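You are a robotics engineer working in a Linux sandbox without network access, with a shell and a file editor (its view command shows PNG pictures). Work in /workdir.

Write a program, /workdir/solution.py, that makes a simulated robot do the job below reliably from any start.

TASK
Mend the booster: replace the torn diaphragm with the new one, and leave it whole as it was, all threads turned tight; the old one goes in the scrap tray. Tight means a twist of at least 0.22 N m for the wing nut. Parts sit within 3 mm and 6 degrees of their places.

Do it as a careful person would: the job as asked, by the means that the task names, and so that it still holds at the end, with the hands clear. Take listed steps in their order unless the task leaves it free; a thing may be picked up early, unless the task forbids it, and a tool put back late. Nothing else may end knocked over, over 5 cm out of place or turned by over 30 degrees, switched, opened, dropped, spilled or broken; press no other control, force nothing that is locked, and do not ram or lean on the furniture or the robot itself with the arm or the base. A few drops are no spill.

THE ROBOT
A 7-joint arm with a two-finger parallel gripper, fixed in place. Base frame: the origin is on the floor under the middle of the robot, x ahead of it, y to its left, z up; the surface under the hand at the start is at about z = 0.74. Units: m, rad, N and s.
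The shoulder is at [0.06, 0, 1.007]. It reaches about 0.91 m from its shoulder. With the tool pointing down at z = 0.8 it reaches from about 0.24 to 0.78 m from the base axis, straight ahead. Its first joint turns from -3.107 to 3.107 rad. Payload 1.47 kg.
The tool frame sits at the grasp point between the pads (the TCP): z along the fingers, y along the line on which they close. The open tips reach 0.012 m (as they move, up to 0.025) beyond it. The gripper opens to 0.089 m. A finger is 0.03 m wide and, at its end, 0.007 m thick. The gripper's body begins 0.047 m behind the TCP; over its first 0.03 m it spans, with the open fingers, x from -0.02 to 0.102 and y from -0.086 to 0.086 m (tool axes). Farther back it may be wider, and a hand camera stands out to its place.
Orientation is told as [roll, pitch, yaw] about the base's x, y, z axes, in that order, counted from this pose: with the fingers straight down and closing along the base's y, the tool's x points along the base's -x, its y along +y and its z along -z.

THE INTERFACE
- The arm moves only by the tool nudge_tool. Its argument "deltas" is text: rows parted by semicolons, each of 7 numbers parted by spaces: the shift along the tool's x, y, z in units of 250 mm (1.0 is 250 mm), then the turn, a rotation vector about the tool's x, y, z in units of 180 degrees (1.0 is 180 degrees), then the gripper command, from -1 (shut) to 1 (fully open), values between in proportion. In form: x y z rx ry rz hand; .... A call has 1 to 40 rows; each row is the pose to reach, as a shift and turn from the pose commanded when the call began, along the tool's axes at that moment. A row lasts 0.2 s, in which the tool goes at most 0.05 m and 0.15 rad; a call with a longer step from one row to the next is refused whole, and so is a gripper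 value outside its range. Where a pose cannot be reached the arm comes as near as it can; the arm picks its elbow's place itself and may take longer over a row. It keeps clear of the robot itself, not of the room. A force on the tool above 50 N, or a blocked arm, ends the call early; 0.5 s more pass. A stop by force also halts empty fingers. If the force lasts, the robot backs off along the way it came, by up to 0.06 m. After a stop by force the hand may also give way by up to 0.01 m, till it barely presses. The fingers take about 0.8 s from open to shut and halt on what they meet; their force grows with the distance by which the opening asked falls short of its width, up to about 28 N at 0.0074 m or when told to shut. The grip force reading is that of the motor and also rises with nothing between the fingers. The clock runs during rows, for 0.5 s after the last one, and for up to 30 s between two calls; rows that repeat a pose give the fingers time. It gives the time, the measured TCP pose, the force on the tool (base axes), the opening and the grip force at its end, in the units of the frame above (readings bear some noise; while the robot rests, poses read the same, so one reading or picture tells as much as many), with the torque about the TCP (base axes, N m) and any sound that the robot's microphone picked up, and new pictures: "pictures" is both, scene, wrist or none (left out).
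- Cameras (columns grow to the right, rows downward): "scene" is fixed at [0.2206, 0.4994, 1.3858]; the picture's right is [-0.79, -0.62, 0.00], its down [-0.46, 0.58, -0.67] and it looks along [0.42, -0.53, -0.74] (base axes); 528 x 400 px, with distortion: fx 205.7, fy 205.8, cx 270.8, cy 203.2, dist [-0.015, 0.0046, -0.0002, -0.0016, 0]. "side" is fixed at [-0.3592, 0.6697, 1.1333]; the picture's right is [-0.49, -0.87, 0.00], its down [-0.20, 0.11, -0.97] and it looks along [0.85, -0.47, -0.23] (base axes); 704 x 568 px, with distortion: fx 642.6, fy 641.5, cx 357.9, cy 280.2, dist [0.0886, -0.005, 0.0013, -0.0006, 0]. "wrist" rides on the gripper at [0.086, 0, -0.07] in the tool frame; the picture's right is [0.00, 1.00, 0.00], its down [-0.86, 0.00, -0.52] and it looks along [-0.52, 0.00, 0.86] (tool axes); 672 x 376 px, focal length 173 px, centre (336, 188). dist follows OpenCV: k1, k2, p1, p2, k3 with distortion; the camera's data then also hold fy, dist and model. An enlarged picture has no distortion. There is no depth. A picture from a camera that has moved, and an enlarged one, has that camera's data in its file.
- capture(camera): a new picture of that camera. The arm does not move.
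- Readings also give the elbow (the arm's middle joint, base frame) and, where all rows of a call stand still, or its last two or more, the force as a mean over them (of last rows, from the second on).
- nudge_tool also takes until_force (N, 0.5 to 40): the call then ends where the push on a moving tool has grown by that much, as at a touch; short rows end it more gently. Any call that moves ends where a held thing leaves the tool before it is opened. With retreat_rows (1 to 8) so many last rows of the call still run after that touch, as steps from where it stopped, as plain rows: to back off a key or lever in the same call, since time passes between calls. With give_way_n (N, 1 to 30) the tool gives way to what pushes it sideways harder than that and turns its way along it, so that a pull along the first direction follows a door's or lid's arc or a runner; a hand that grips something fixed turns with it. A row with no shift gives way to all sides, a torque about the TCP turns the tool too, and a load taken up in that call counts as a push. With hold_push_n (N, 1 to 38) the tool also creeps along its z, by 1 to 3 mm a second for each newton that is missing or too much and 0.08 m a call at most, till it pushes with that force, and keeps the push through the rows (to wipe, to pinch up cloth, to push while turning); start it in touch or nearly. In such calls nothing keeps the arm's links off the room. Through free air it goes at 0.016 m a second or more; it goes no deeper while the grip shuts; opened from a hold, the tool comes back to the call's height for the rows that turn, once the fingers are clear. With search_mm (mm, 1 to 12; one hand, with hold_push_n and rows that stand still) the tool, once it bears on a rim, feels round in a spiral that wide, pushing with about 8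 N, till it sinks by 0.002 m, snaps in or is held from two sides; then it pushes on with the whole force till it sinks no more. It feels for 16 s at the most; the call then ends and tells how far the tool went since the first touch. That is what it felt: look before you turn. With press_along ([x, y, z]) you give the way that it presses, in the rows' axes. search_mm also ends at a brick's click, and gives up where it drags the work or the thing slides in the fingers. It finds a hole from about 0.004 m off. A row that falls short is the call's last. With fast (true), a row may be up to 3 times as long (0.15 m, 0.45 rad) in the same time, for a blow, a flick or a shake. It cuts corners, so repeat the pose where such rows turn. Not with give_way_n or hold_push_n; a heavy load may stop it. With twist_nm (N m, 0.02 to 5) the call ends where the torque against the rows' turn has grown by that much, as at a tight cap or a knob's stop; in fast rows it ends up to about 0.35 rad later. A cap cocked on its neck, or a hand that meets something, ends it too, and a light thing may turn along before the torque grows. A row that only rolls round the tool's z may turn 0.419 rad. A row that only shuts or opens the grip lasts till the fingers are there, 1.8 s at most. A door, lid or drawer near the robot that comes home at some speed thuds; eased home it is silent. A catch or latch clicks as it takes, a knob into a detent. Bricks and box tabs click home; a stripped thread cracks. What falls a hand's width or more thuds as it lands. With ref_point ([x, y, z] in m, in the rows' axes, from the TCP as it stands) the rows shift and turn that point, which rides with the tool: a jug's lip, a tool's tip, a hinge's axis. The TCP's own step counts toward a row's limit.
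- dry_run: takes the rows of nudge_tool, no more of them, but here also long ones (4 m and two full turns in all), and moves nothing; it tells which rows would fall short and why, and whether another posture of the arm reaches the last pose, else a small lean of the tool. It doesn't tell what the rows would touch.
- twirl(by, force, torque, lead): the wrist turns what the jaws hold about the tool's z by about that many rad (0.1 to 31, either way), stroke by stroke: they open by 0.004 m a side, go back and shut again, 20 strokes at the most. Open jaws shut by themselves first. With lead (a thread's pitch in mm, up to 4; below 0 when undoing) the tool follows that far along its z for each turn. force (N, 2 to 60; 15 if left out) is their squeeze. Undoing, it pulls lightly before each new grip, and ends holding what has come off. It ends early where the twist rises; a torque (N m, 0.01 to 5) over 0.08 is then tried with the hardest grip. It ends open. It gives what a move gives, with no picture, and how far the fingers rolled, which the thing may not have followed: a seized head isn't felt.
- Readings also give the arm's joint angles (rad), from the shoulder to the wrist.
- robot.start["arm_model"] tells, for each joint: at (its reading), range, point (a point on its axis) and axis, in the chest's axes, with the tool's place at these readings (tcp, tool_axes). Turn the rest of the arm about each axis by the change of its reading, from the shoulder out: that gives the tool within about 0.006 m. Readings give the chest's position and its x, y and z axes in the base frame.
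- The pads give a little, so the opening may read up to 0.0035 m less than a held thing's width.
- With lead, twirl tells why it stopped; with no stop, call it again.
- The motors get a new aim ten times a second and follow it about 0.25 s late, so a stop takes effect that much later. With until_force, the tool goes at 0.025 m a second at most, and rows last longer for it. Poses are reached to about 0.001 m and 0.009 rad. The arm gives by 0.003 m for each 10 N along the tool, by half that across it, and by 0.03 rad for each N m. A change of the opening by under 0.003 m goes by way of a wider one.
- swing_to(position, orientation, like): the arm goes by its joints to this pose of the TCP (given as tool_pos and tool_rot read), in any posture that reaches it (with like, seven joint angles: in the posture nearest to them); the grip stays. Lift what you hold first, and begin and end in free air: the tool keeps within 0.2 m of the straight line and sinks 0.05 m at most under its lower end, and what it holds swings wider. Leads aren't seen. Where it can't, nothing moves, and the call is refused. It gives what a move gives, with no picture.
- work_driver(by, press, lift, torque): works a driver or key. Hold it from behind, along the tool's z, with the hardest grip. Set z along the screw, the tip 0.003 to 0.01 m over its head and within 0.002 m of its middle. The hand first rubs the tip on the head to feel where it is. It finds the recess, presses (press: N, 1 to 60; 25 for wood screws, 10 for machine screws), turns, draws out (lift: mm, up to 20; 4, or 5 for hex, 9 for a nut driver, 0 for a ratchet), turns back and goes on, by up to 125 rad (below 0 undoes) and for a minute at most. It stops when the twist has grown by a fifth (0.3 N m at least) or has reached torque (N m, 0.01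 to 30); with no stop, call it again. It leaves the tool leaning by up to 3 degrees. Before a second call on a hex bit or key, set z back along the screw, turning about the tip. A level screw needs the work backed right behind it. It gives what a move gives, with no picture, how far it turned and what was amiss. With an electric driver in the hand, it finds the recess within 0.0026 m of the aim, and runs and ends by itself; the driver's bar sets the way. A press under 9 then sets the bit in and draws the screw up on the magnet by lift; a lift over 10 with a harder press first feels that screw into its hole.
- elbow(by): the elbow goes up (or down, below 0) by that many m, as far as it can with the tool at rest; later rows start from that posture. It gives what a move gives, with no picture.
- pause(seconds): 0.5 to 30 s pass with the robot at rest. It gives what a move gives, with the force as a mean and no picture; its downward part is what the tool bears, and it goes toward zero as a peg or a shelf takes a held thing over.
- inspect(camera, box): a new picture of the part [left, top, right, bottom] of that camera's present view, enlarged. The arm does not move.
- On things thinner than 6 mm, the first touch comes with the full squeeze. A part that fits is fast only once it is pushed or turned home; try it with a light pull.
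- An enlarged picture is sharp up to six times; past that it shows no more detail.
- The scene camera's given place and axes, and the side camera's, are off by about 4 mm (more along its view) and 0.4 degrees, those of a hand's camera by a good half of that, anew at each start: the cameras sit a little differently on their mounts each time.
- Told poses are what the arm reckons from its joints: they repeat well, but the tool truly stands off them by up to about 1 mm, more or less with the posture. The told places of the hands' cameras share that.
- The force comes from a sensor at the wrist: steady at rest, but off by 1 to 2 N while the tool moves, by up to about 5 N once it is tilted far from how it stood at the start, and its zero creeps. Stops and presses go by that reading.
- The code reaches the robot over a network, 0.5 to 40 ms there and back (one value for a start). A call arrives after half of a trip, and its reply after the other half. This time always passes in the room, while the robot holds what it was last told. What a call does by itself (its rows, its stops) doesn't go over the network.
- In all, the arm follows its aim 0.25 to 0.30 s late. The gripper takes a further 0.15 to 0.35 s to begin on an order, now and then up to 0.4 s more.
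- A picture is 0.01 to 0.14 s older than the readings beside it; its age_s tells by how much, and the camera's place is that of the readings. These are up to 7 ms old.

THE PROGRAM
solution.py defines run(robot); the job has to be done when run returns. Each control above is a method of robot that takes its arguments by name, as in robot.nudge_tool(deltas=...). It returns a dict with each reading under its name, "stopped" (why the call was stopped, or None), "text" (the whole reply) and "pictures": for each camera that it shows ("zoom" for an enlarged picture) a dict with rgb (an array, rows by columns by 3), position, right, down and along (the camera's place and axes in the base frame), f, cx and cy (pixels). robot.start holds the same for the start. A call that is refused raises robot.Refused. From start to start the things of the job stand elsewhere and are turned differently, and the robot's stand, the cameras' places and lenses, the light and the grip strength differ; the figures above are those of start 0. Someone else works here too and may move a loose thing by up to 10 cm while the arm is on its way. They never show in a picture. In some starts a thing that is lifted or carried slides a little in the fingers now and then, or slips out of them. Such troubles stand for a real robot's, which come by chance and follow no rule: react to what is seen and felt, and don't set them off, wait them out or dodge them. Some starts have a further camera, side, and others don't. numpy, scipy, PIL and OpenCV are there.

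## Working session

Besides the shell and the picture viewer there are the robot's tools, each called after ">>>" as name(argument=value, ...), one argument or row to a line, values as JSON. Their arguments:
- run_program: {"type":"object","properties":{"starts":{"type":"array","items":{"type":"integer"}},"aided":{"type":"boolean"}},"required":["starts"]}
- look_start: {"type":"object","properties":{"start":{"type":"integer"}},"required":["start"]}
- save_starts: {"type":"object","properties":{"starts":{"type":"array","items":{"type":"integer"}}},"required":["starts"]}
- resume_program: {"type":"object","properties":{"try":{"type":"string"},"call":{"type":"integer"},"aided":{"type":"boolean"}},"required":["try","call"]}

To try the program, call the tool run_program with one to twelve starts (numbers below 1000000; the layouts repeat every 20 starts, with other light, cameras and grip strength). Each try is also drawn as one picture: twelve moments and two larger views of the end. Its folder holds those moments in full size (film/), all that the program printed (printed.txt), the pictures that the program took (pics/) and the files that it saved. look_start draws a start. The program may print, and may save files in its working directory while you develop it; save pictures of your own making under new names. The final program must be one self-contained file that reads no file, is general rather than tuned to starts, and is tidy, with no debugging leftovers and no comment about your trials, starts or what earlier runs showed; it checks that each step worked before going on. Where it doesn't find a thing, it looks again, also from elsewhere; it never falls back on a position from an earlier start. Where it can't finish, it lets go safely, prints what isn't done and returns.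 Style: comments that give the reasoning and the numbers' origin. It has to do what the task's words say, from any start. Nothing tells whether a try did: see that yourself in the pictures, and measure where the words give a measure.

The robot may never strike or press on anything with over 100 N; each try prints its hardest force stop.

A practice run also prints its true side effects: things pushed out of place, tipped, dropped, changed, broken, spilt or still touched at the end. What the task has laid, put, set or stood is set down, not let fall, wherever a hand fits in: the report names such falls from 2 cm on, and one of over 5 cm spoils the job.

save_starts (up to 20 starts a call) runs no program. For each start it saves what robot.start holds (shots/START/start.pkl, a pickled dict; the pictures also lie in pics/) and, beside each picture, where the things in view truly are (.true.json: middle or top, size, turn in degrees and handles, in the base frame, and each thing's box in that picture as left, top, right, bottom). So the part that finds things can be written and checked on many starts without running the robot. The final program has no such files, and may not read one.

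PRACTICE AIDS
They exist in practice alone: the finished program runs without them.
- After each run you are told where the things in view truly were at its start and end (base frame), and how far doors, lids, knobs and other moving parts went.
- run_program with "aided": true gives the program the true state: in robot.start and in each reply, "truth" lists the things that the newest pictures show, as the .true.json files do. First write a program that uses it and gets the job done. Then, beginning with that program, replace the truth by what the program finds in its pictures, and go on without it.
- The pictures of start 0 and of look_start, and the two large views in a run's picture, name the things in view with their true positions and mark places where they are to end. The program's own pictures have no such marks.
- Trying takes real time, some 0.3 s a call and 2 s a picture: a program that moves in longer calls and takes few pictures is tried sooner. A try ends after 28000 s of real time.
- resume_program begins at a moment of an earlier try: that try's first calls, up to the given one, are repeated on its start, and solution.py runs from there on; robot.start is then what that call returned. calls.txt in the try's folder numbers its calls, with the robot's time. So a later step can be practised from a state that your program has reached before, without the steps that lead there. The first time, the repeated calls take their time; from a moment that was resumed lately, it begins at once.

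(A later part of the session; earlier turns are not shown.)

```bash
cd /workdir; cat src/c_vision.py src/d_arm.py
```

```text
# --------------------------------------------------------------------------------------
# Vision: outlines of the shapes, fitted to the edges in the hand camera's pictures.
# --------------------------------------------------------------------------------------

DARK = 20.0        # grey levels added before taking ratios, so that grain in the dark counts little
FAINT = 0.03       # a change of brightness per pixel that is as likely wood grain as an edge
GRAIN = 0.05       # the same for the coarse search, per width of its blur
FINE = 0.6 * MM    # how closely the shapes match the things
ROUGH = 10 * MM    # the same where only the paint is followed, which fades on a thing's dark side
# From logarithms of red, green and blue to 0 (not that colour) .. 1. The bench has r - g up to 0.2.
# Old pistons have r - b of 0.32 or more, new ones of 0.12 or less.
TINTS = {"red": lambda r, g, b: (r - g - 0.3) / 0.2, "blue": lambda r, g, b: (b - r - 0.05) / 0.2,
         "ochre": lambda r, g, b: (r - b - 0.18) / 0.1, "white": lambda r, g, b: (b - r + 0.28) / 0.1}


def score(found):
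    """Of a pose and how well it fits, the latter."""
    return found[1]


def sample(image, pixels):
    """The image at rows of pixel places; nought outside it."""
    pixels = np.ascontiguousarray(pixels, np.float32)
    parts = np.array_split(pixels, len(pixels) // 30000 + 1)
    return np.concatenate([cv2.remap(image, part, None, cv2.INTER_LINEAR) for part in parts])


class View:
    """One picture of the hand camera, white-balanced, with the hand's pose at the time."""

    def __init__(self, picture, hand, opening, mount, white):
        self.smooth = cv2.GaussianBlur((picture["rgb"] / white).astype(np.float32), (0, 0), 0.9)
        self.f, self.centre = picture["f"], np.array([picture["cx"], picture["cy"]])
        self.hand, self.camera = hand, hand @ mount
        self.fingers = (hand_shape(round(opening / MM), False), hand)

    def image_for(self, shape):
        """The picture; for a thing of one colour only where that colour is, which leaves out folds and shadows."""
        if shape.paint is None:
            return self.smooth
        tint = TINTS[shape.paint](*np.log(self.smooth + 5).transpose(2, 0, 1))
        return cv2.merge([100 + 100 * np.clip(tint, 0, 1)] * 3)

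    def pixels(self, points):
        """Where points, given in the camera's axes, lie in the picture."""
        return self.centre + self.f * points[..., :2] / np.maximum(points[..., 2:], 1e-3)

    def project(self, points):
        return self.pixels(apply(inv(self.camera), points))

    def inside(self, pixels, margin=2):
        return ((pixels >= margin) & (pixels < np.array(self.smooth.shape[1::-1]) - 1 - margin)).all(-1)

    def free_sight(self, points, blockers=()):
        """Which points of the room lie in the picture with neither the hand nor a blocker before them."""
        seen = self.inside(self.project(points))
        for shape, T in (self.fingers, *blockers):
            back = inv(T)
            seen[seen] = ~shape.hides(apply(back, points[seen]), apply(back, self.camera[:3, 3]), skin=-0.3 * MM)
        return seen

    def outline(self, shape, T, blockers=()):
        shown = shape.outline(apply(inv(T), self.camera[:3, 3]))
        return shown[self.free_sight(apply(T, shape.points[shown]), blockers)]

    def share_seen(self, shape, T, blockers):
        return len(self.outline(shape, T, blockers)) / max(len(shape.outline(apply(inv(T), self.camera[:3, 3]))), 1)

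    def edges_near(self, shape, shown, to_camera, reach):
        """Look across each outline point for the likeliest edge within reach (m).

        Gives the normals, the places found, each point's share of the outline's length,
        how clear its edge is (0 to 1), and the size of a pixel (m)."""
        points = apply(to_camera, shape.points[shown])
        at = self.pixels(points)
        run = self.pixels(apply(to_camera, shape.points[shown] + shape.runs[shown])) - at
        length = np.linalg.norm(run, axis=1) + 1e-9
        along = run / length[:, None]
        normal = along[:, ::-1] * [1, -1]
        pixel = np.median(points[:, 2]) / self.f
        wide = max(reach / pixel, 1.5)
        offsets = span(wide + 1.5, 0.5)
        line = at[:, None] + offsets[:, None] * normal[:, None]
        image = self.image_for(shape)
        profile = np.mean([sample(image, line + k * along[:, None]) for k in (-1.5, 0, 1.5)], axis=0)
        slope = np.linalg.norm(profile[:, 2:] - profile[:, :-2], axis=2)
        contrast = slope / (profile[:, 1:-1].mean(2) + DARK)
        before, here, after = slope[:, :-2], slope[:, 1:-1], slope[:, 2:]
        clear = contrast[:, 1:-1] ** 2 / (contrast[:, 1:-1] ** 2 + FAINT ** 2) * ((here >= before) & (here > after))
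        best = (clear * np.exp(-0.5 * (offsets[2:-2] / (0.7 * wide)) ** 2)).argmax(1)
        a, b, c, clear = (v[np.arange(len(best)), best] for v in (before, here, after, clear))
        offset = offsets[2:-2][best] + np.clip(0.25 * (a - c) / np.minimum(a - 2 * b + c, -1e-6), -0.25, 0.25)
        return normal, at + offset[:, None] * normal, length / length.sum(), clear, pixel

    def directions(self, shape, blur):
        """Each pixel's edge direction as a doubled-angle vector: long at a clear edge, short in clutter."""
        light = np.log(cv2.GaussianBlur(self.image_for(shape), (0, 0), 0.4 * blur) + DARK)
        gx, gy = (cv2.Sobel(light, cv2.CV_32F, *order) * blur / 8 for order in ((1, 0), (0, 1)))
        xx, yy, xy = (cv2.GaussianBlur(v.sum(2), (0, 0), 0.7 * blur) for v in (gx * gx, gy * gy, gx * gy))
        return np.dstack([yy - xx, -2 * xy]) / (xx + yy + GRAIN ** 2)[..., None]

    def tint_match(self, shape, poses):
        """How well (0 to 1) the picture has the shape's colours where each pose puts them."""
        to_camera = (inv(self.camera) @ poses).astype(np.float32)
        match, light = np.ones(len(poses)), {}
        for name, spots in shape.tints.items():
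            at = self.pixels(spots * MM @ to_camera[:, :3, :3].transpose(0, 2, 1) + to_camera[:, None, :3, 3])
            r, g, b = np.log(sample(self.smooth, at) + 5).transpose(2, 0, 1)
            if name in TINTS:
                match = np.minimum(match, np.clip(TINTS[name](r, g, b), 0, 1).mean(1))
            else:
                light[name] = np.median(g, axis=1)
                match *= self.inside(at).all(1)
        if light:
            match = np.minimum(match, np.clip((light["light"] - light["dark"]) / shape.contrast, 0, 1))
        return match

    def scan(self, shape, poses, pitch, blockers=None):
        """Score (-1 to 1) poses that lie about pitch (m) apart by how well the outline runs along edges.

        With blockers, even an empty list, what they and the fingers hide is left out."""
        to_camera = (inv(self.camera) @ poses).astype(np.float32)
        field = self.directions(shape, max(0.6 * pitch * self.f / np.median(to_camera[:, 2, 3]), 1.0))
        # Poses that are seen from about the same side share one outline.
        eyes = -np.einsum("nji,nj->ni", to_camera[:, :3, :3], to_camera[:, :3, 3])
        sides = np.round(4 * eyes / np.linalg.norm(eyes, axis=1, keepdims=True)) @ [1, 9, 81]
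        scores = np.full(len(poses), -1.0)
        for side in np.unique(sides):
            group = np.flatnonzero(sides == side)
            typical = group[np.linalg.norm(eyes[group] - eyes[group].mean(0), axis=1).argmin()]
            shown = shape.outline(eyes[typical]) if blockers is None else self.outline(shape, poses[typical], blockers)
            if len(shown) < 12:
                continue
            length = np.cumsum(np.linalg.norm(shape.runs[shown], axis=1))
            shown = shown[np.searchsorted(length, np.linspace(0, length[-1], 122)[1:-1])]
            points, runs = shape.points[shown].astype(np.float32), shape.runs[shown].astype(np.float32)
            for chunk in np.array_split(group, len(group) // 2000 + 1):
                turn = to_camera[chunk, :3, :3].transpose(0, 2, 1)
                p, t = points @ turn + to_camera[chunk, None, :3, 3], runs @ turn
                dx, dy = (t[..., k] * p[..., 2] - p[..., k] * t[..., 2] for k in (0, 1))
                found = sample(field, self.pixels(p))
                scores[chunk] = ((found[..., 0] * (dx * dx - dy * dy) + found[..., 1] * 2 * dx * dy)
                                 / (dx * dx + dy * dy + 1e-20)).mean(1)
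        return scores

    def candidates(self, shape, poses, pitch, count):
        """The likeliest few of many poses, each at a place of its own."""
        poses = poses[self.inside(self.project(poses[:, :3, 3]))]
        match = self.tint_match(shape, poses) if len(poses) else np.zeros(0)
        poses, match = poses[match > 0.3], match[match > 0.3]
        if not len(poses):
            return []
        return peaks(poses, self.scan(shape, poses, pitch) + 0.3 * match, count, 4 * pitch)

    def locate(self, shape, T, slack, blockers=(), tries=4):
        """The shape's pose within slack of T (along and about its own axes), and how well (0 to 1) it fits."""
        slack = np.array(slack, float)
        lever = np.r_[1, 1, 1, [0.6 * shape.radius] * 3]
        left, guesses = slack * lever, [T]
        for pitch in np.array([3.2, 1.6, 0.8]) * MM:
            if left.max() > 2.5 * pitch or pitch < MM:
                steps = step(grid(*(span(half, pitch) for half in left)) / lever)
                poses = np.concatenate([guess @ steps for guess in guesses])
                scores = self.scan(shape, poses, pitch, blockers) + 0.2 * self.tint_match(shape, poses)
                guesses = peaks(poses, scores + 1, tries, 2.5 * pitch, lever[3])
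                left = np.minimum(left, 1.5 * pitch)

        def refined(guess):
            U, support, _ = fit(shape, [self], guess, np.minimum(slack, 2 * MM / lever), 1.2 * MM, blockers)
            return U, support * min(1.0, 0.3 + 2 * self.tint_match(shape, U[None])[0])

        # The coarse score is blunt along the line of sight, so the fine fit has the last word.
        expected, found = refined(T), max(map(refined, guesses), key=score, default=(T, 0))
        return found if found[1] > expected[1] + 0.02 else expected


def peaks(poses, scores, count, apart, lever=0.0):
    """The best-scoring few poses that lie well apart; a turn counts as its arc at the lever's end."""
    best, scores = [], scores.copy()
    while len(best) < count and scores.max() > 0:
        best.append(poses[scores.argmax()])
        change = (poses - best[-1])[:, :3] * [0.7 * lever, 0.7 * lever, 0.7 * lever, 1]
        scores[np.linalg.norm(change, axis=(1, 2)) < apart] = 0
    return best


def fit(shape, views, T, slack, reach, blockers=(), mount_slack=(0,) * 6):
    """Move T till the shape's outline lies on the edges of all views.

    slack says how far T may be off along and about its own axes (0: not at all), reach
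    how far off an edge may lie at first. With mount_slack the camera's mount is fitted too.
    Gives the pose, the share of the outline that has an edge, and the mount's correction."""
    slack = np.r_[slack, mount_slack]
    free = np.flatnonzero(slack)
    x = np.zeros(12)

    def to_camera(view, x):
        return inv(view.camera @ step(x[6:])) @ T @ step(x[:6])

    support = 0.0
    for radius in [ROUGH] * 4 if shape.paint else np.r_[np.geomspace(reach, FINE, 4), FINE]:
        found = []
        for view in views:
            shown = view.outline(shape, view.camera @ to_camera(view, x), blockers)
            if len(shown) >= 12:
                found.append((view, shape.points[shown], *view.edges_near(shape, shown, to_camera(view, x), radius)))
        if not found:
            return T, 0.0, np.eye(4)

        def misses(x):
            return np.concatenate([((view.pixels(apply(to_camera(view, x), points)) - edge) * normal).sum(1) * pixel
                                   for view, points, normal, edge, _, _, pixel in found])

        share = np.concatenate([f[4] * f[5] for f in found])
        pixel = np.concatenate([np.full(len(f[1]), f[6]) for f in found])
        scatter = np.maximum(0.3 * radius, 0.5 * pixel)
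        for _ in range(3):
            miss = misses(x)
            slopes = np.stack([(misses(x + 1e-5 * np.eye(12)[k]) - miss) / 1e-5 for k in free], 1)
            # Neighbouring points err alike, so an outline counts as some 40 measures.
            weight = 40 * share / scatter ** 2 / (1 + (miss / scatter) ** 2) ** 2
            prior = slack[free] ** -2.0
            x[free] -= np.linalg.solve(slopes.T @ (slopes * weight[:, None]) + np.diag(prior),
                                       slopes.T @ (weight * miss) + prior * x[free])
        support = float(share @ np.exp(-0.5 * (misses(x) / (1.5 * scatter)) ** 2)) / len(found)
    return T @ step(x[:6]), support, step(x[6:])
# --------------------------------------------------------------------------------------
# The arm.
# --------------------------------------------------------------------------------------

class Trouble(Exception):
    """A step did not work."""


class Short(Trouble):
    """The arm fell short of a pose."""


class Arm:
    """Moves the hand. Rows count from the pose last commanded, so that pose is kept, as aim."""

    SHIFT, TURN, ROLL = 0.04, 0.14, 0.40    # per row, a little under the interface's limits
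    TOUCH = 6.0                             # N; the reading is off by up to 2 N in motion
    WRIST_ROOM = 2.6                        # of the last joint's 3.05 rad; wrist_at errs by up to 0.4

    def __init__(self, robot):
        self.robot = robot
        self.note(robot.start)
        self.aim, self.grip = self.pose, OPEN
        self.load = None    # the opening at which a part is being held
        model = robot.start["arm_model"]
        _, shoulder, _, elbow, _, wrist, last = np.array(model["point"])
        self.shoulder = shoulder @ np.array(robot.start["chest axes"]) + robot.start["chest position"]
        self.length = np.linalg.norm(elbow - shoulder) + np.linalg.norm(wrist - elbow)
        flange = -np.array(model["axis"][6])
        self.wrist_up = abs((wrist - model["tcp"]) @ flange)
        self.wrist_back = np.linalg.norm(np.cross(wrist - last, flange))

    def note(self, reply):
        self.pose = pose(*reply["tool_pos"])
        self.pose[:3, :3] = Rotation.from_euler("xyz", reply["tool_rot"]).as_matrix()
        self.force = np.array(reply.get("mean force") or reply["force"])
        self.twist, self.opening = reply["wrist_torque"][2], reply["opening"]
        self.wrist, self.elbow = reply["joint angles"][6], np.array(reply["elbow"])

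    def bearing(self, T):
        return np.arctan2(*(T[:2, 3] - self.shoulder[:2])[::-1])

    def wrist_at(self, T):
        """About where the last joint stands at this pose: at 0 the camera points away from the shoulder."""
        return wrap(self.bearing(T) - yaw_of(level(T)) - np.pi)

    def reaches(self, T):
        flange = apply(T, [0, 0, self.wrist_up]) - self.shoulder
        out = np.linalg.norm(np.cross(flange, T[:3, 2]))
        return (out > 0.22 and np.hypot(out - self.wrist_back, flange @ T[:3, 2]) < self.length - 2 * MM
                and abs(self.wrist_at(T)) < self.WRIST_ROOM)

    def raise_elbow(self):
        """From move to move the elbow drifts to one side, and would end up jammed against the robot's body."""
        if abs(apply(inv(pose(*self.shoulder, self.bearing(self.pose))), self.elbow)[1]) > 0.09:
            self.note(self.robot.elbow(by=0.3))

    def send(self, rows, **options):
        """Run rows of (pose, opening) in one call; True if nothing stopped it."""
        start, lines, before = self.aim, [], np.zeros(3)
        for T, opening in rows:
            six = unstep(inv(start @ FLIP) @ T @ FLIP)
            angle = np.linalg.norm(six[3:])
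            if angle > 2 and six[3:] @ before < 0:    # at half a turn, keep to the way round taken so far
                six[3:] *= 1 - 2 * np.pi / angle
            before = six[3:]
            lines.append(" ".join("%.6f" % v for v in (*six[:3] / 0.25, *six[3:] / np.pi, 2 * opening / OPEN - 1)))
        reply = self.robot.nudge_tool(deltas=";".join(lines), **options)
        self.note(reply)
        self.aim, self.grip = rows[-1]
        if reply["stopped"]:
            # A guarded move is straight up or down, and its aim stays on that line.
            self.aim = at_height(start, self.pose[2, 3]) if "row's line" in reply["stopped"] else self.pose
        if self.load and self.opening < self.load - 4 * MM:
            self.load = None
            raise Trouble("the part slipped out of the fingers")
        if "out of reach" in reply["text"]:
            self.aim = self.pose
            raise Short("the arm does not reach that far")
        return not reply["stopped"]

    def follow(self, poses, pace=SHIFT, rest=0, **options):
        """Go through the poses in rows of at most pace (m); True if nothing stopped the hand."""
        rows, last = [], self.aim
        for T, longest in zip(poses, np.broadcast_to(pace, len(poses))):
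            six = unstep(inv(last) @ T)
            n = int(max(np.linalg.norm(six[:3]) / longest, np.linalg.norm(six[3:]) / self.TURN) + 0.999) or 1
            rows += [(last @ step(six * k / n), self.grip) for k in range(1, n + 1)]
            last = T
        # A row's rotation vector is ambiguous from half a turn on, and 21 rows turn by less than that.
        most = 38 if "until_force" in options else 21
        calls = [rows[k:k + most] for k in range(0, len(rows), most)]
        calls[-1] = calls[-1] + rows[-1:] * rest
        return all(self.send(call, **options) for call in calls)

    def move(self, *poses):
        """Go through the poses in free air."""
        if not self.follow(poses, rest=1):
            raise Trouble("the hand met something on its way")
        # In free air the hand comes within 1.5 mm of its aim; a larger miss means that the aim was misjudged.
        miss = unstep(inv(self.aim) @ self.pose)
        if np.linalg.norm(miss[:3]) > 2.2 * MM or np.linalg.norm(miss[3:]) > 0.015:
            self.aim = self.pose

    def settle(self, target):
        """Reach a pose as well as the joints allow: they stick, and then move by about 1 mm."""
        self.move(target)
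        for _ in range(2):
            miss = unstep(inv(self.pose) @ target)
            if np.linalg.norm(miss[:2]) < 0.7 * MM and np.linalg.norm(miss[3:]) < 0.008:
                break
            self.move(self.aim @ step(0.7 * miss))

    def line(self, target, count=12):
        """Even steps from the aim to the target, turning the way for which the wrist has room."""
        here = self.wrist + wrap(self.wrist_at(self.aim) - self.wrist)
        turn = wrap(self.bearing(target) - self.bearing(self.aim)) - (self.wrist_at(target) - here)
        lean = unstep(pose(yaw=-turn) @ target @ inv(self.aim)) * [0, 0, 0, 1, 1, 1]
        poses = []
        for share in np.arange(1, count + 1) / count:
            poses.append(pose(yaw=share * turn) @ step(share * lean) @ self.aim)
            poses[-1][:3, 3] = (1 - share) * self.aim[:3, 3] + share * target[:3, 3]
        return poses

    def glide(self, z, force=TOUCH):
        """Go straight up or down to a height, on guard; True if the way was free."""
        return self.follow([at_height(self.aim, z)], pace=5 * MM, until_force=force)

    def touch_down(self, z, beyond=9 * MM):
        """Go down to where a touch is due at height z, the last of it slowly; True if something was touched."""
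        near = min(z + 3 * MM, self.aim[2, 3])
        return not self.follow([at_height(self.aim, near), at_height(self.aim, z - beyond)],
                               pace=[4 * MM, 1 * MM], until_force=self.TOUCH)

    def feel_in(self):
        """Have the robot feel for the hole that the held part has just missed; True if the part sank in."""
        down = (self.aim @ FLIP)[:3, :3].T @ [0, 0, -1]
        if not self.send([(self.aim, self.grip)] * 30, hold_push_n=8, search_mm=3.5, press_along=down.tolist()):
            return True
        self.aim = self.pose
        self.move(raised(self.aim, 8 * MM))
        return False

        """Open or shut the fingers; such a row lasts till they are there."""
        if opening > 0:
            self.load = None
        if abs(opening - self.grip) > 0.5 * MM:
            self.send([(self.aim, min(opening, OPEN))] * 3)

    def rolls(self, start, angle, rise, opening):
        """Rows that turn the hand about its own axis (above 0: anticlockwise from above) as it rises."""
        n = int(abs(angle) / self.ROLL) + 1
        return [(raised(start @ pose(yaw=angle * k / n), rise * k / n), opening) for k in range(1, n + 1)]
```

```bash
cd /workdir; cat src/e_bench.py
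```

```text
# --------------------------------------------------------------------------------------
# What stands where.
# --------------------------------------------------------------------------------------

SURE = 0.4       # in a close picture, more of a thing's outline than this lies on edges
CERTAIN = 0.6    # and no chance likeness gets as much as this


class Lie:
    """A way to rest on the bench, given by where "up" then is in the thing's axes (degrees)."""

    def __init__(self, thing, tilt=0, azimuth=0):
        turn = leaning(-tilt * DEG) @ pose(yaw=-azimuth * DEG)
        self.pose = inv(thing.look.footing(turn)) @ turn if tilt else turn
        self.period = 2 * np.pi if tilt % 180 else thing.period
        self.look = thing.look.seen_from(self.pose)
        if tilt:
            self.look.tints = {}


class Thing:
    """period: the turn after which it looks the same. width, tips: how wide it is where it is
    gripped, across its y, and how high over its underside the fingertips then end (mm).
    askew: other turns (degrees) and shifts along its x (mm) of that grip, for tight corners.
    falls: its other stable lies. handles: where it can be gripped then, as a point (mm) and an axis."""

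    def __init__(self, name, shape, period, width=0, tips=0, askew=(), falls=(), handles=(), look=None):
        self.name, self.shape, self.look, self.period = name, shape, look or shape, period
        self.width, self.tips, self.askew, self.handles = width * MM, tips * MM, askew, handles
        self.lies = [Lie(self)] + [Lie(self, *fall) for fall in falls]
        self.pose = None
        self.seat = None    # its place on the pump

    def grasp(self, turn=0.0, shift=0.0):
        """The hand's pose in the thing's axes."""
        return pose(shift, 0, self.tips + tip_reach(self.width), turn)

    def fallen(self):
        return tilt_of(self.pose) > 35 * DEG

    def on_pump(self):
        return self.seat is not None and gap(self.pose, self.seat) < 6 * MM and not self.fallen()

    def seated(self):
        """Whether it sits in its place, well within the task's 3 mm and 6 degrees."""
        return np.linalg.norm((self.pose - self.seat)[:3, 3]) < 2.8 * MM and tilt_of(self.pose) < 4 * DEG


class Bench:
    """A map of the bench round the pump: where bare wood was seen, and where something else."""

    CELL, COLUMNS, ROWS = 6 * MM, 151, 111
    SLOPE = 1.4          # the leaflet behind the pump rises by this much in 1
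    HALF_WIDTH = 0.40    # this far to either side of the pump the map is good

    def __init__(self, pump, shoulder):
        self.origin = pump @ pose(-self.CELL * (self.COLUMNS // 2), -self.CELL * (self.ROWS // 2))
        self.cells = apply(self.origin, grid(range(self.ROWS), range(self.COLUMNS), [0])[:, [1, 0, 2]] * self.CELL)
        self.near = np.linalg.norm(self.cells - pump[:3, 3], axis=1) < 0.2
        self.ahead = int(np.sign(apply(inv(pump), shoulder)[1]))    # the way along the pump's y to the robot
        self.front = self.ahead * apply(inv(pump), self.cells)[:, 1] > 0.1
        self.looks, self.oddness = np.zeros((2, len(self.cells)))
        self.bare, self.taken = np.zeros((2, len(self.cells)), bool)
        self.top = np.ones(len(self.cells), bool)

    def note(self, view, blockers):
        far = np.linalg.norm(self.cells - view.camera[:3, 3], axis=1)
        seen = far < 0.55
        seen[seen] = view.free_sight(self.cells[seen], blockers)
        if (seen & self.near).sum() < 300:
            return
        # Most of what lies near the pump is bench. Its hue, unlike its brightness, outlasts shadows.
        hue = np.diff(np.log(sample(view.smooth, view.project(self.cells)[:, None])[:, 0] + 5), axis=1)
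        wood = np.median(hue[seen & self.near], axis=0)
        # Grey things have an oddness of 2. The grain's streaks differ most in their share of blue.
        oddness = (np.abs(hue / wood - 1) * [2, 1]).max(1).clip(0, 2.5)
        weight = seen / far ** 2
        self.looks, self.oddness = self.looks + weight, self.oddness + weight * oddness
        odd = self.as_image(self.oddness > 1.1 * self.looks)
        self.bare = (self.looks > 0) & (cv2.morphologyEx(odd, cv2.MORPH_OPEN, np.ones((3, 3))).ravel() == 0)
        # Holes in the bare wood as small as the pump's foot belong to the bench's top.
        framed = np.pad(self.as_image(self.bare), 14)
        self.top = cv2.morphologyEx(framed, cv2.MORPH_CLOSE, np.ones((27, 27)))[14:-14, 14:-14].ravel() > 0
        # Only what is wide can be tall, and what shows on the robot's side is the floor beyond the edge.
        self.taken = (cv2.morphologyEx(odd, cv2.MORPH_OPEN, np.ones((5, 5))).ravel() > 0) & ~self.front

    def as_image(self, mask):
        return mask.reshape(self.ROWS, self.COLUMNS).astype(np.uint8)

    def read(self, image, points):
        return sample(image, apply(inv(self.origin), points)[:, None, :2] / self.CELL)[:, 0]

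    def depth_in(self, mask, points):
        """How far inside the marked cells each point lies, seen from above."""
        return self.read(cv2.distanceTransform(self.as_image(mask), cv2.DIST_L2, 3) * self.CELL, points)

    def covers(self, points):
        return self.read(self.as_image(self.top), points) > 0

    def headroom(self, points, things):
        """How far the points stay from unknown things, which are taken to rise toward the back as the leaflet does."""
        unknown = self.taken.copy()
        for thing in things:
            unknown &= np.hypot(*(self.cells - thing.pose[:3, 3])[:, :2].T) > thing.shape.radius + 15 * MM
        from_front = self.as_image(unknown)[::-self.ahead]
        behind_foot = (np.cumsum(from_front, axis=0) * from_front * self.CELL)[::-self.ahead]
        depth = self.read(cv2.dilate(behind_foot.astype(np.float32), np.ones((1, 5))), points)
        height = np.maximum(points[:, 2] - self.origin[2, 3], 0)
        return (height / self.SLOPE - depth + self.depth_in(~unknown, points)).min()

    def side_room(self, points):
        """How far the points stay from the sides of the work place, beyond which tall things may stand."""
        return self.HALF_WIDTH - np.abs(apply(inv(self.origin), points)[:, 0] - self.CELL * (self.COLUMNS // 2)).max()


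def distance(shape, T, other, U):
    """About how far apart two shapes are; below 0 where they overlap."""
    apart = gap(T, U) - sum(np.hypot(*(V[:2, :3] @ s.corners.T)).max() for s, V in ((shape, T), (other, U)))
    if apart > 0.03:
        return apart
    return min(other.distance(apply(inv(U) @ T, shape.points)).min(),
               shape.distance(apply(inv(T) @ U, other.points)).min())


class Scene:
    """Finds things with the hand camera, and takes the hand among them."""

    def __init__(self, robot):
        self.robot, self.arm = robot, Arm(robot)
        self.picture = robot.start["pictures"]["wrist"]
        camera = pose(*self.picture["position"])
        camera[:3, :3] = Rotation.from_matrix(np.array([self.picture[k] for k in ("right", "down", "along")]).T).as_matrix()
        self.mount = inv(self.arm.pose) @ camera
        # The gripper's grey body fills the bottom of every picture and tells the colour cast.
        grey = np.median(self.picture["rgb"][335:370, 230:440], axis=(0, 1))
        self.white = grey / grey.mean()

        # The fingertips end about 2 mm over whatever the part rests on, or over the head's dome.
        self.body = Thing("pump", BODY, np.pi)
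        self.tray = Thing("scrap tray", TRAY, np.pi, look=TRAY_OUTLINE)
        x, y, z = np.eye(3)
        disc = dict(falls=[(180, 0), (90, 0)], handles=[((0, 0, 12), z)])
        self.old = Thing("torn diaphragm", OLD_DIAPHRAGM, 120 * DEG, 52, 9, **disc)
        self.new = Thing("new diaphragm", NEW_DIAPHRAGM, 120 * DEG, 52, 9, **disc)
        self.plate = Thing("valve plate", PLATE, np.pi, 52, 2, grid((-40, -20, 20, 40), [0]),
                           [(180, 0), (90, 70), (90, 110)], [((0, 0, 7), z)])
        self.head = Thing("pump head", HEAD, 2 * np.pi, 28, 24, grid((30, 60, 90, 120, 150), [0]),
                          [(180, 0), (132, 42), (132, 138)], [((0, 37, 9.7), y), ((0, -37, 9.7), y), ((0, 0, 27), z)])
        self.bar = Thing("clamp bar", BAR, np.pi, 20, 2, grid([0], (-36, -18, 18, 36)), [(90, 90)])
        self.nuts = [Thing(name + " wing nut", NUT, np.pi, 14.4, 2.5, (), [(180, 0), (92, 72), (92, 108), (116, 90)],
                           [((0, 0, 16), z), ((0, 0, 5), z)]) for name in ("first", "second")]
        self.things = [self.body, self.tray, self.old, self.new, self.plate, self.head, self.bar, *self.nuts]
        self.held = None       # the thing in the hand
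        self.in_hand = None    # its pose in the hand's axes
        self.bench = None
        self.wary = False      # after trouble, a fair likeness at the expected place is not enough

    # ---- moving ----

    def standing(self, *but):
        return [t for t in self.things if t.pose is not None and t is not self.held and t not in but]

    def level_of(self, height_mm=0):
        return self.body.pose[2, 3] + height_mm * MM

    def clearance(self, hand, opening, *but):
        """How far the hand, coming straight down to this pose, stays from everything but those things."""
        shape, others = hand_shape(round(opening / MM), True), self.standing(*but)
        points = apply(hand, shape.points)
        return min(self.bench.headroom(points, self.standing()), self.bench.side_room(points),
                   *(distance(shape, raised(hand, up), t.shape, t.pose) for t in others for up in (0, 0.03, 0.06)))

    def hang(self, hand):
        """How far the fingertips or the held part reach below the TCP."""
        points = hand_shape(0, False).corners
        if self.held:
            points = np.vstack([points, apply(self.in_hand, self.held.shape.corners)])
        return -(points @ hand[2, :3]).min()

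    def aloft(self, hand):
        """The pose, raised if need be to where the hand is free to move about.

        That is 15 mm over the nuts near the pump, and lower where knuckles and camera clear it."""
        free = np.interp(gap(hand, self.body.pose), [0.125, 0.21], [183, 60])
        hand = at_height(hand, max(hand[2, 3], self.level_of(free) + self.hang(hand)))
        if self.bench is None:
            return hand
        room = self.bench.headroom(apply(hand, OPEN_HAND.points), self.standing())
        return raised(hand, max(15 * MM - room, 0) * Bench.SLOPE)

    def travel(self, target, opening=None):
        """Go up, across and down, each in a call of its own lest the lagging arm cut the corners."""
        arm = self.arm
        if gap(arm.aim, target) > 12 * MM or np.linalg.norm(unstep(inv(arm.aim) @ target)[3:]) > 0.2:
            if self.aloft(arm.aim)[2, 3] > arm.aim[2, 3] + MM:
                arm.move(self.aloft(arm.aim))
            if opening is not None:
                arm.grip = opening
            arm.raise_elbow()
            arm.move(*map(self.aloft, arm.line(self.aloft(target))))
            arm.raise_elbow()
        if opening is not None:
            arm.set_grip(opening)
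        if np.abs(arm.aim - target).max() > 0.2 * MM:
            arm.move(target)

    def come_up(self):
        """Go straight up till the hand is free to move about, and stand it upright there."""
        self.arm.move(self.aloft(self.arm.aim))
        if tilt_of(self.arm.aim) > 10 * DEG:
            self.arm.move(self.aloft(level(self.arm.aim)))

    def handy_yaws(self, place):
        """The two yaws at which the jaws close across the line of the studs, the easier for the wrist first."""
        yaws = yaw_of(self.body.pose) + np.array([0, np.pi])
        return sorted(yaws, key=lambda yaw: abs(self.arm.wrist_at(pose(*place[:3], yaw))))

    # ---- seeing ----

    def view(self, picture):
        return View(picture, self.arm.pose, self.arm.opening, self.mount, self.white)

    def wide_view(self):
        return self.view(self.robot.capture(camera="wrist")["pictures"]["wrist"])

    def close_view(self, shape, T, margin):
        """An enlarged picture of a shape and what lies within margin of it."""
        points = apply(T, shape.corners[:, None] + margin * np.vstack([np.eye(3), -np.eye(3)])).reshape(-1, 3)
        points = apply(inv(self.arm.pose @ self.mount), points)
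        at = self.picture["f"] * points[:, :2] / np.maximum(points[:, 2:], 0.01) + [self.picture["cx"], self.picture["cy"]]
        size = np.array(self.picture["rgb"].shape[1::-1])
        low, high = np.clip([at.min(0), at.max(0)], 0, size)
        half = size * np.clip(((high - low) / size).max(), 0.2, 1) / 2    # enlarged five times at most
        middle = np.clip((low + high) / 2, half, size - half)
        box = [int(v) for v in np.r_[middle - half, middle + half]]
        return self.view(self.robot.inspect(camera="wrist", box=box)["pictures"]["zoom"])

    def blockers(self, *but):
        placed = [(t.shape, t.pose) for t in self.standing(*but)]
        if self.held and self.held not in but:
            placed.append((self.held.shape, self.arm.pose @ self.in_hand))
        return placed

    def around(self, thing, T):
        """The things that may hide this one at T."""
        return [(shape, U) for shape, U in self.blockers(thing) if gap(T, U) < 0.16]

    def measure(self, thing, T, slack, least=SURE):
        """Look from here for the thing within slack of T; if it is there, note its pose."""
        view = self.close_view(thing.shape, T, max(slack[:3]) + 3 * MM)
        T, support = view.locate(thing.look, T, slack, self.around(thing, T))
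        if support > least:
            thing.pose = T
        return support > least

    def hover(self, place, turn=0.0):
        """Take the fingertips, or what they hold, to a place in free air; True if the arm gets there."""
        place = place + [0, 0, self.hang(np.eye(4))]
        # What lies at the end of the arm's reach is looked at from a little nearer.
        inward = np.r_[self.arm.shoulder[:2] - place[:2], 0]
        for share, yaw in itertools.product(np.arange(0, 0.2, 0.02), self.handy_yaws(place)):
            hand = self.aloft(pose(*place + share * inward, yaw + turn))
            if self.arm.reaches(hand) and self.bench.side_room(apply(hand, OPEN_HAND.corners)) > 0:
                with contextlib.suppress(Short):
                    self.travel(hand, None if self.held else OPEN)
                    return True
        return False

    def go_over(self, thing, T, turn=0.0):
        """Take the hand to where its camera sees the whole thing, and sees it large."""
        top = apply(T, thing.shape.corners)[:, 2].max()
        return self.hover(np.r_[T[:2, 3], top + (0.15 if thing is self.tray else 0.04)], turn)

    def lookouts(self, thing):
        """Places, each with a picture of the bench round it: the thing's last place, then by the pump."""
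        spots = list(apply(self.body.pose, [(x, self.bench.ahead * 0.06, 0) for x in (0, -0.22, 0.22)]))
        for spot in spots if thing.pose is None else [thing.pose[:3, 3]] + spots:
            place = pose(*spot[:2], self.level_of(), yaw_of(self.body.pose))
            for turn in (0, np.pi / 2):
                if self.hover(raised(place, 0.18)[:3, 3], turn):
                    yield place, self.close_view(thing.shape, place, np.array([0.14, 0.14, 0]))

    def plausible(self, thing, T):
        """Whether the thing can be there: over its seat, or else clear of the other things."""
        if thing.seat is not None and gap(T, thing.seat) < 12 * MM and T[2, 3] > thing.seat[2, 3] - 4 * MM:
            return True
        return all(self.tray in (t, thing) or distance(thing.shape, T, t.shape, t.pose) > -6 * MM
                   and np.linalg.norm((T - t.pose)[:3, 3]) > 12 * MM for t in self.standing(thing))

    def sightings(self, thing, view, lies, place, half_size):
        """Where on the bench round a place the thing seems to lie, the likeliest pose first."""
        pitch, found = min(0.15 * thing.shape.radius, 8 * MM), []
        places = place @ step(grid(*(span(half, pitch) for half in half_size), [0], [0], [0], [0]))
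        places = places[self.bench.covers(places[:, :3, 3])]
        for t in self.standing(thing, self.tray, self.body):
            places = places[np.linalg.norm(places[:, :3, 3] - t.pose[:3, 3], axis=1) > 0.5 * t.shape.radius]
        for lie in lies:
            turns = step(grid([0], [0], [0], [0], [0], np.arange(0, lie.period - 0.01, 15 * DEG)))
            for T in view.candidates(lie.look, (places[:, None] @ turns).reshape(-1, 4, 4), pitch, 5):
                T, support = view.locate(lie.look, T, [pitch, pitch, 0, 0, 0, 10 * DEG], tries=2)
                if support > SURE and self.plausible(thing, T @ lie.pose):
                    found.append((T, support))
        return sorted(found, key=score, reverse=True)

    def guesses(self, thing):
        """Where to look closely for a lost thing: places, each with its slack and the lies to try."""
        anyhow = [12 * MM, 12 * MM, 0, 0, 0, np.pi]
        if thing.pose is not None:
            foot = thing.shape.footing(thing.pose)
            yield at_height(foot, self.level_of()) if foot[2, 3] < self.level_of(3) else foot, anyhow, thing.lies
        if thing.seat is not None and (thing.pose is None or gap(thing.pose, thing.seat) < 0.08):
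            # What falls from the fingers over its seat can land on it, or stick anywhere on the way down.
            yield raised(thing.seat, 6.5 * MM * (thing in (self.old, self.new))), anyhow, thing.lies
            spin = 3 * DEG if thing in (self.plate, self.head, self.bar) else np.pi
            for z in np.arange(thing.seat[2, 3] + 8 * MM, self.level_of(STUD_TOP + 10), 20 * MM):
                yield at_height(thing.seat, z), [5 * MM, 5 * MM, 10 * MM, 10 * DEG, 14 * DEG, spin], thing.lies[:1]
        # Someone may have moved it by up to 0.1 m, and what falls does not roll much farther.
        sighted = (T for place, view in self.lookouts(thing) for lies in (thing.lies[:1], thing.lies[1:])
                   for T, _ in self.sightings(thing, view, lies, place, (0.15, 0.15))[:3])
        for T in apart(sighted, 8 * MM):
            yield T, anyhow, thing.lies

    def recognise(self, thing, place, slack, lies):
        """Look closely at a place for the thing in any of those lies; gives its pose and how well that fits."""
        if not self.go_over(thing, place):
            return place, 0.0
        views, around, found = [self.close_view(thing.shape, place, 20 * MM)], self.around(thing, place), []

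        def judged(lie, T, support, *_):
            # A small piece of an outline fits almost anywhere.
            seen = min(view.share_seen(lie.look, T, around) for view in views)
            return T, support * min(seen / 0.6, 1) * self.plausible(thing, T @ lie.pose), lie

        for lie in lies:
            found.append(judged(lie, *views[0].locate(lie.look, place, np.minimum(slack, lie.period / 2), around)))
            if found[0][1] > CERTAIN or thing is self.tray:
                return found[0][:2]
        T, support, lie = max(found, key=score)
        if support < CERTAIN:    # it may lie on the pump's foot or in the tray, or lean on something
            leant = views[0].locate(lie.look, T, [10 * MM, 10 * MM, 7 * MM, 14 * DEG, 14 * DEG, 15 * DEG], around)
            T, support, _ = max(found + [judged(lie, *leant)], key=score)
        # One picture tells little about depth and tilt, so a second one from another side has to agree.
        if support < SURE or not self.go_over(thing, T @ lie.pose, np.pi / 2):
            return T @ lie.pose, 0.0
        views.append(self.close_view(thing.shape, T @ lie.pose, 10 * MM))
        near = [5 * MM] * 3 + [7 * DEG] * 3
        T, support, _ = max((judged(lie, *fit(lie.look, views, U, near, 3 * MM, around))
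                             for U in (T, views[1].locate(lie.look, T, near, around)[0])), key=score)
        return T @ lie.pose, support

    def find(self, thing):
        """Measure where the thing is now: where it was last seen, or else anywhere about the pump."""
        last, best = thing.pose, (None, SURE)
        if last is not None and not thing.fallen() and self.plausible(thing, last) and self.go_over(thing, last):
            spin = 3 * DEG if thing in (self.plate, self.head, self.bar) else thing.period / 2
            shift = (30 if thing is self.tray else 8) * MM
            slack = [3 * MM, 3 * MM, 0, 0, 0, spin] if thing.on_pump() else [shift, shift, 0, 0, 0, 15 * DEG]
            if self.measure(thing, last, slack, CERTAIN if self.wary or thing is self.tray else SURE):
                best = thing.pose, 1.0
        for guess in self.guesses(thing) if best[1] < CERTAIN else ():
            best = max(best, self.recognise(thing, *guess), key=score)
            if best[1] > CERTAIN:
                break
        thing.pose = best[0]
        if thing.pose is None:
            raise Trouble("the %s is nowhere to be seen" % thing.name)
        if last is not None and not thing.fallen():
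            # Of the turns that look alike, it most likely has the one nearest to its last.
            change = yaw_of(level(thing.pose)) - yaw_of(level(last))
            thing.pose = thing.pose @ pose(yaw=wrap(change, thing.period) - change)

    # ---- the first look round ----

    def spot_pump(self):
        """Find the pump roughly: in the first picture, or else from places along an arc before the robot."""
        arm, surface = self.arm, 0.74    # the task gives the bench's height roughly
        anywhere = step(grid(np.arange(0, 0.85, 0.008), span(0.8, 0.008), [surface], [0], [0], span(82.5, 15)[1:] * DEG))
        view = self.view(self.picture)
        for bearing in (0.0, 0.8, -0.8, None):
            found = [view.locate(WHOLE_PUMP, T, [12 * MM, 12 * MM, 0, 0, 0, 15 * DEG])
                     for T in view.candidates(WHOLE_PUMP, anywhere, 0.008, 4)]
            yield from (T for T, support in sorted(found, key=score, reverse=True)[:2] if support > SURE)
            if bearing is not None:
                place = arm.shoulder[:2] + 0.38 * np.array([np.cos(bearing), np.sin(bearing)])
                arm.move(at_height(arm.aim, surface + 0.38))
                arm.move(*arm.line(pose(*place, surface + 0.38, bearing - 2.0)))
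                view = self.wide_view()

    def calibrate(self, rough):
        """Measure the pump and the camera's mount, which is some mm off; gives wide pictures on the way.

        An error of the mount turns with the hand and the pump does not, so opposite views part the two."""
        arm, close, wide, found = self.arm, [], [], []
        self.body.pose = rough
        easy, other = self.handy_yaws(rough[:3, 3])
        across = arm.bearing(rough) - np.pi
        for yaw, ahead in ((other, 0), (across, 0), (easy, 0.07), (easy, 0)):
            hand = pose(*rough[:2, 3], self.level_of(225), yaw) @ pose(ahead)
            if not arm.reaches(hand):
                continue
            self.travel(hand, OPEN)
            view = self.close_view(WHOLE_PUMP, rough, 8 * MM)
            T, support = view.locate(WHOLE_PUMP, rough, [12 * MM, 12 * MM, 8 * MM, 0, 0, 4 * DEG])
            if support > SURE:
                close.append(view)
                found.append(T)
            elif not close:
                return None
            if not ahead:
                wide.append(self.wide_view())
        if len(close) < 3:
            return None
        # The pump as seen = the pump, less the mount's error; heights stay mixed up till the touch below.
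        equations = np.vstack([np.c_[np.eye(3), -view.hand[:3, :2]] for view in close])
        answer = np.linalg.lstsq(equations, np.concatenate([T[:3, 3] for T in found]), rcond=None)[0]
        pump, self.mount = pose(*answer[:3], yaw_of(found[-1])), pose(*answer[3:]) @ self.mount

        # The shut fingers, turned to pass between the nuts, feel the bar's height.
        self.body.pose = pump
        bar_top = self.level_of(SEATS["nut"]) + tip_reach(0)
        yaw = min(yaw_of(pump) + np.array([-0.5, 0.5]) * np.pi, key=lambda y: abs(arm.wrist_at(pose(*pump[:3, 3], y))))
        self.travel(pose(*pump[:2, 3], bar_top + 0.04, yaw), 0.0)
        if not arm.touch_down(bar_top + 6 * MM, beyond=16 * MM):
            return None
        lift = arm.pose[2, 3] - bar_top
        pump, self.mount = raised(pump, lift), raised(self.mount, lift)
        arm.move(raised(arm.aim, 0.05))

        for view in close + wide:
            view.camera = view.hand @ self.mount
        self.body.pose, support, correction = fit(WHOLE_PUMP, close, pump, [2 * MM, 2 * MM, 0, 0, 0, DEG], 1.5 * MM,
                                                  mount_slack=[2 * MM] * 3 + [0.3 * DEG] * 3)
        self.mount = self.mount @ correction
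        for view in close + wide:
            view.camera = view.hand @ self.mount
        # The pump's y is to point along the head's red barb.
        heads = np.array([self.body.pose @ pose(z=SEATS["head"] * MM, yaw=yaw) for yaw in (0, np.pi)])
        self.body.pose = self.body.pose @ pose(yaw=np.pi * sum(v.tint_match(HEAD, heads) for v in close).argmax())
        return wide if support > SURE else None

    def survey(self):
        """Find the pump, the tray and the new diaphragm, and map the bench."""
        told_mount = self.mount
        for rough in self.spot_pump():
            self.mount = told_mount
            views = self.calibrate(rough)
            if views:
                break
        else:
            self.body.pose = None
            raise Trouble("the pump is nowhere to be seen")
        for thing, seat in ((self.old, "diaphragm"), (self.plate, "plate"), (self.head, "head"), (self.bar, "bar")):
            thing.pose = thing.seat = self.body.pose @ pose(z=SEATS[seat] * MM)
        for nut, side in zip(self.nuts, (-1, 1)):
            nut.pose = nut.seat = self.body.pose @ pose(side * STUD * MM, 0, SEATS["nut"] * MM)
        self.bench = Bench(self.body.pose, self.arm.shoulder)
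        for thing in (self.tray, self.new):
            # Of what seems to be the thing in one picture, that counts which fits all of them best.
            found = [fit(thing.look, views, T, [4 * MM, 4 * MM, 0, 0, 0, 4 * DEG], 3 * MM, self.blockers(thing))
                     for view in views for T, _ in self.sightings(thing, view, thing.lies[:1], self.body.pose, (0.4, 0.25))]
            thing.pose = max(found, key=score)[0] if found else None
        for view in views:
            self.bench.note(view, self.blockers())
        for thing in (self.tray, self.new):
            if thing.pose is None:
                self.find(thing)
        self.new.seat = self.old.seat
```

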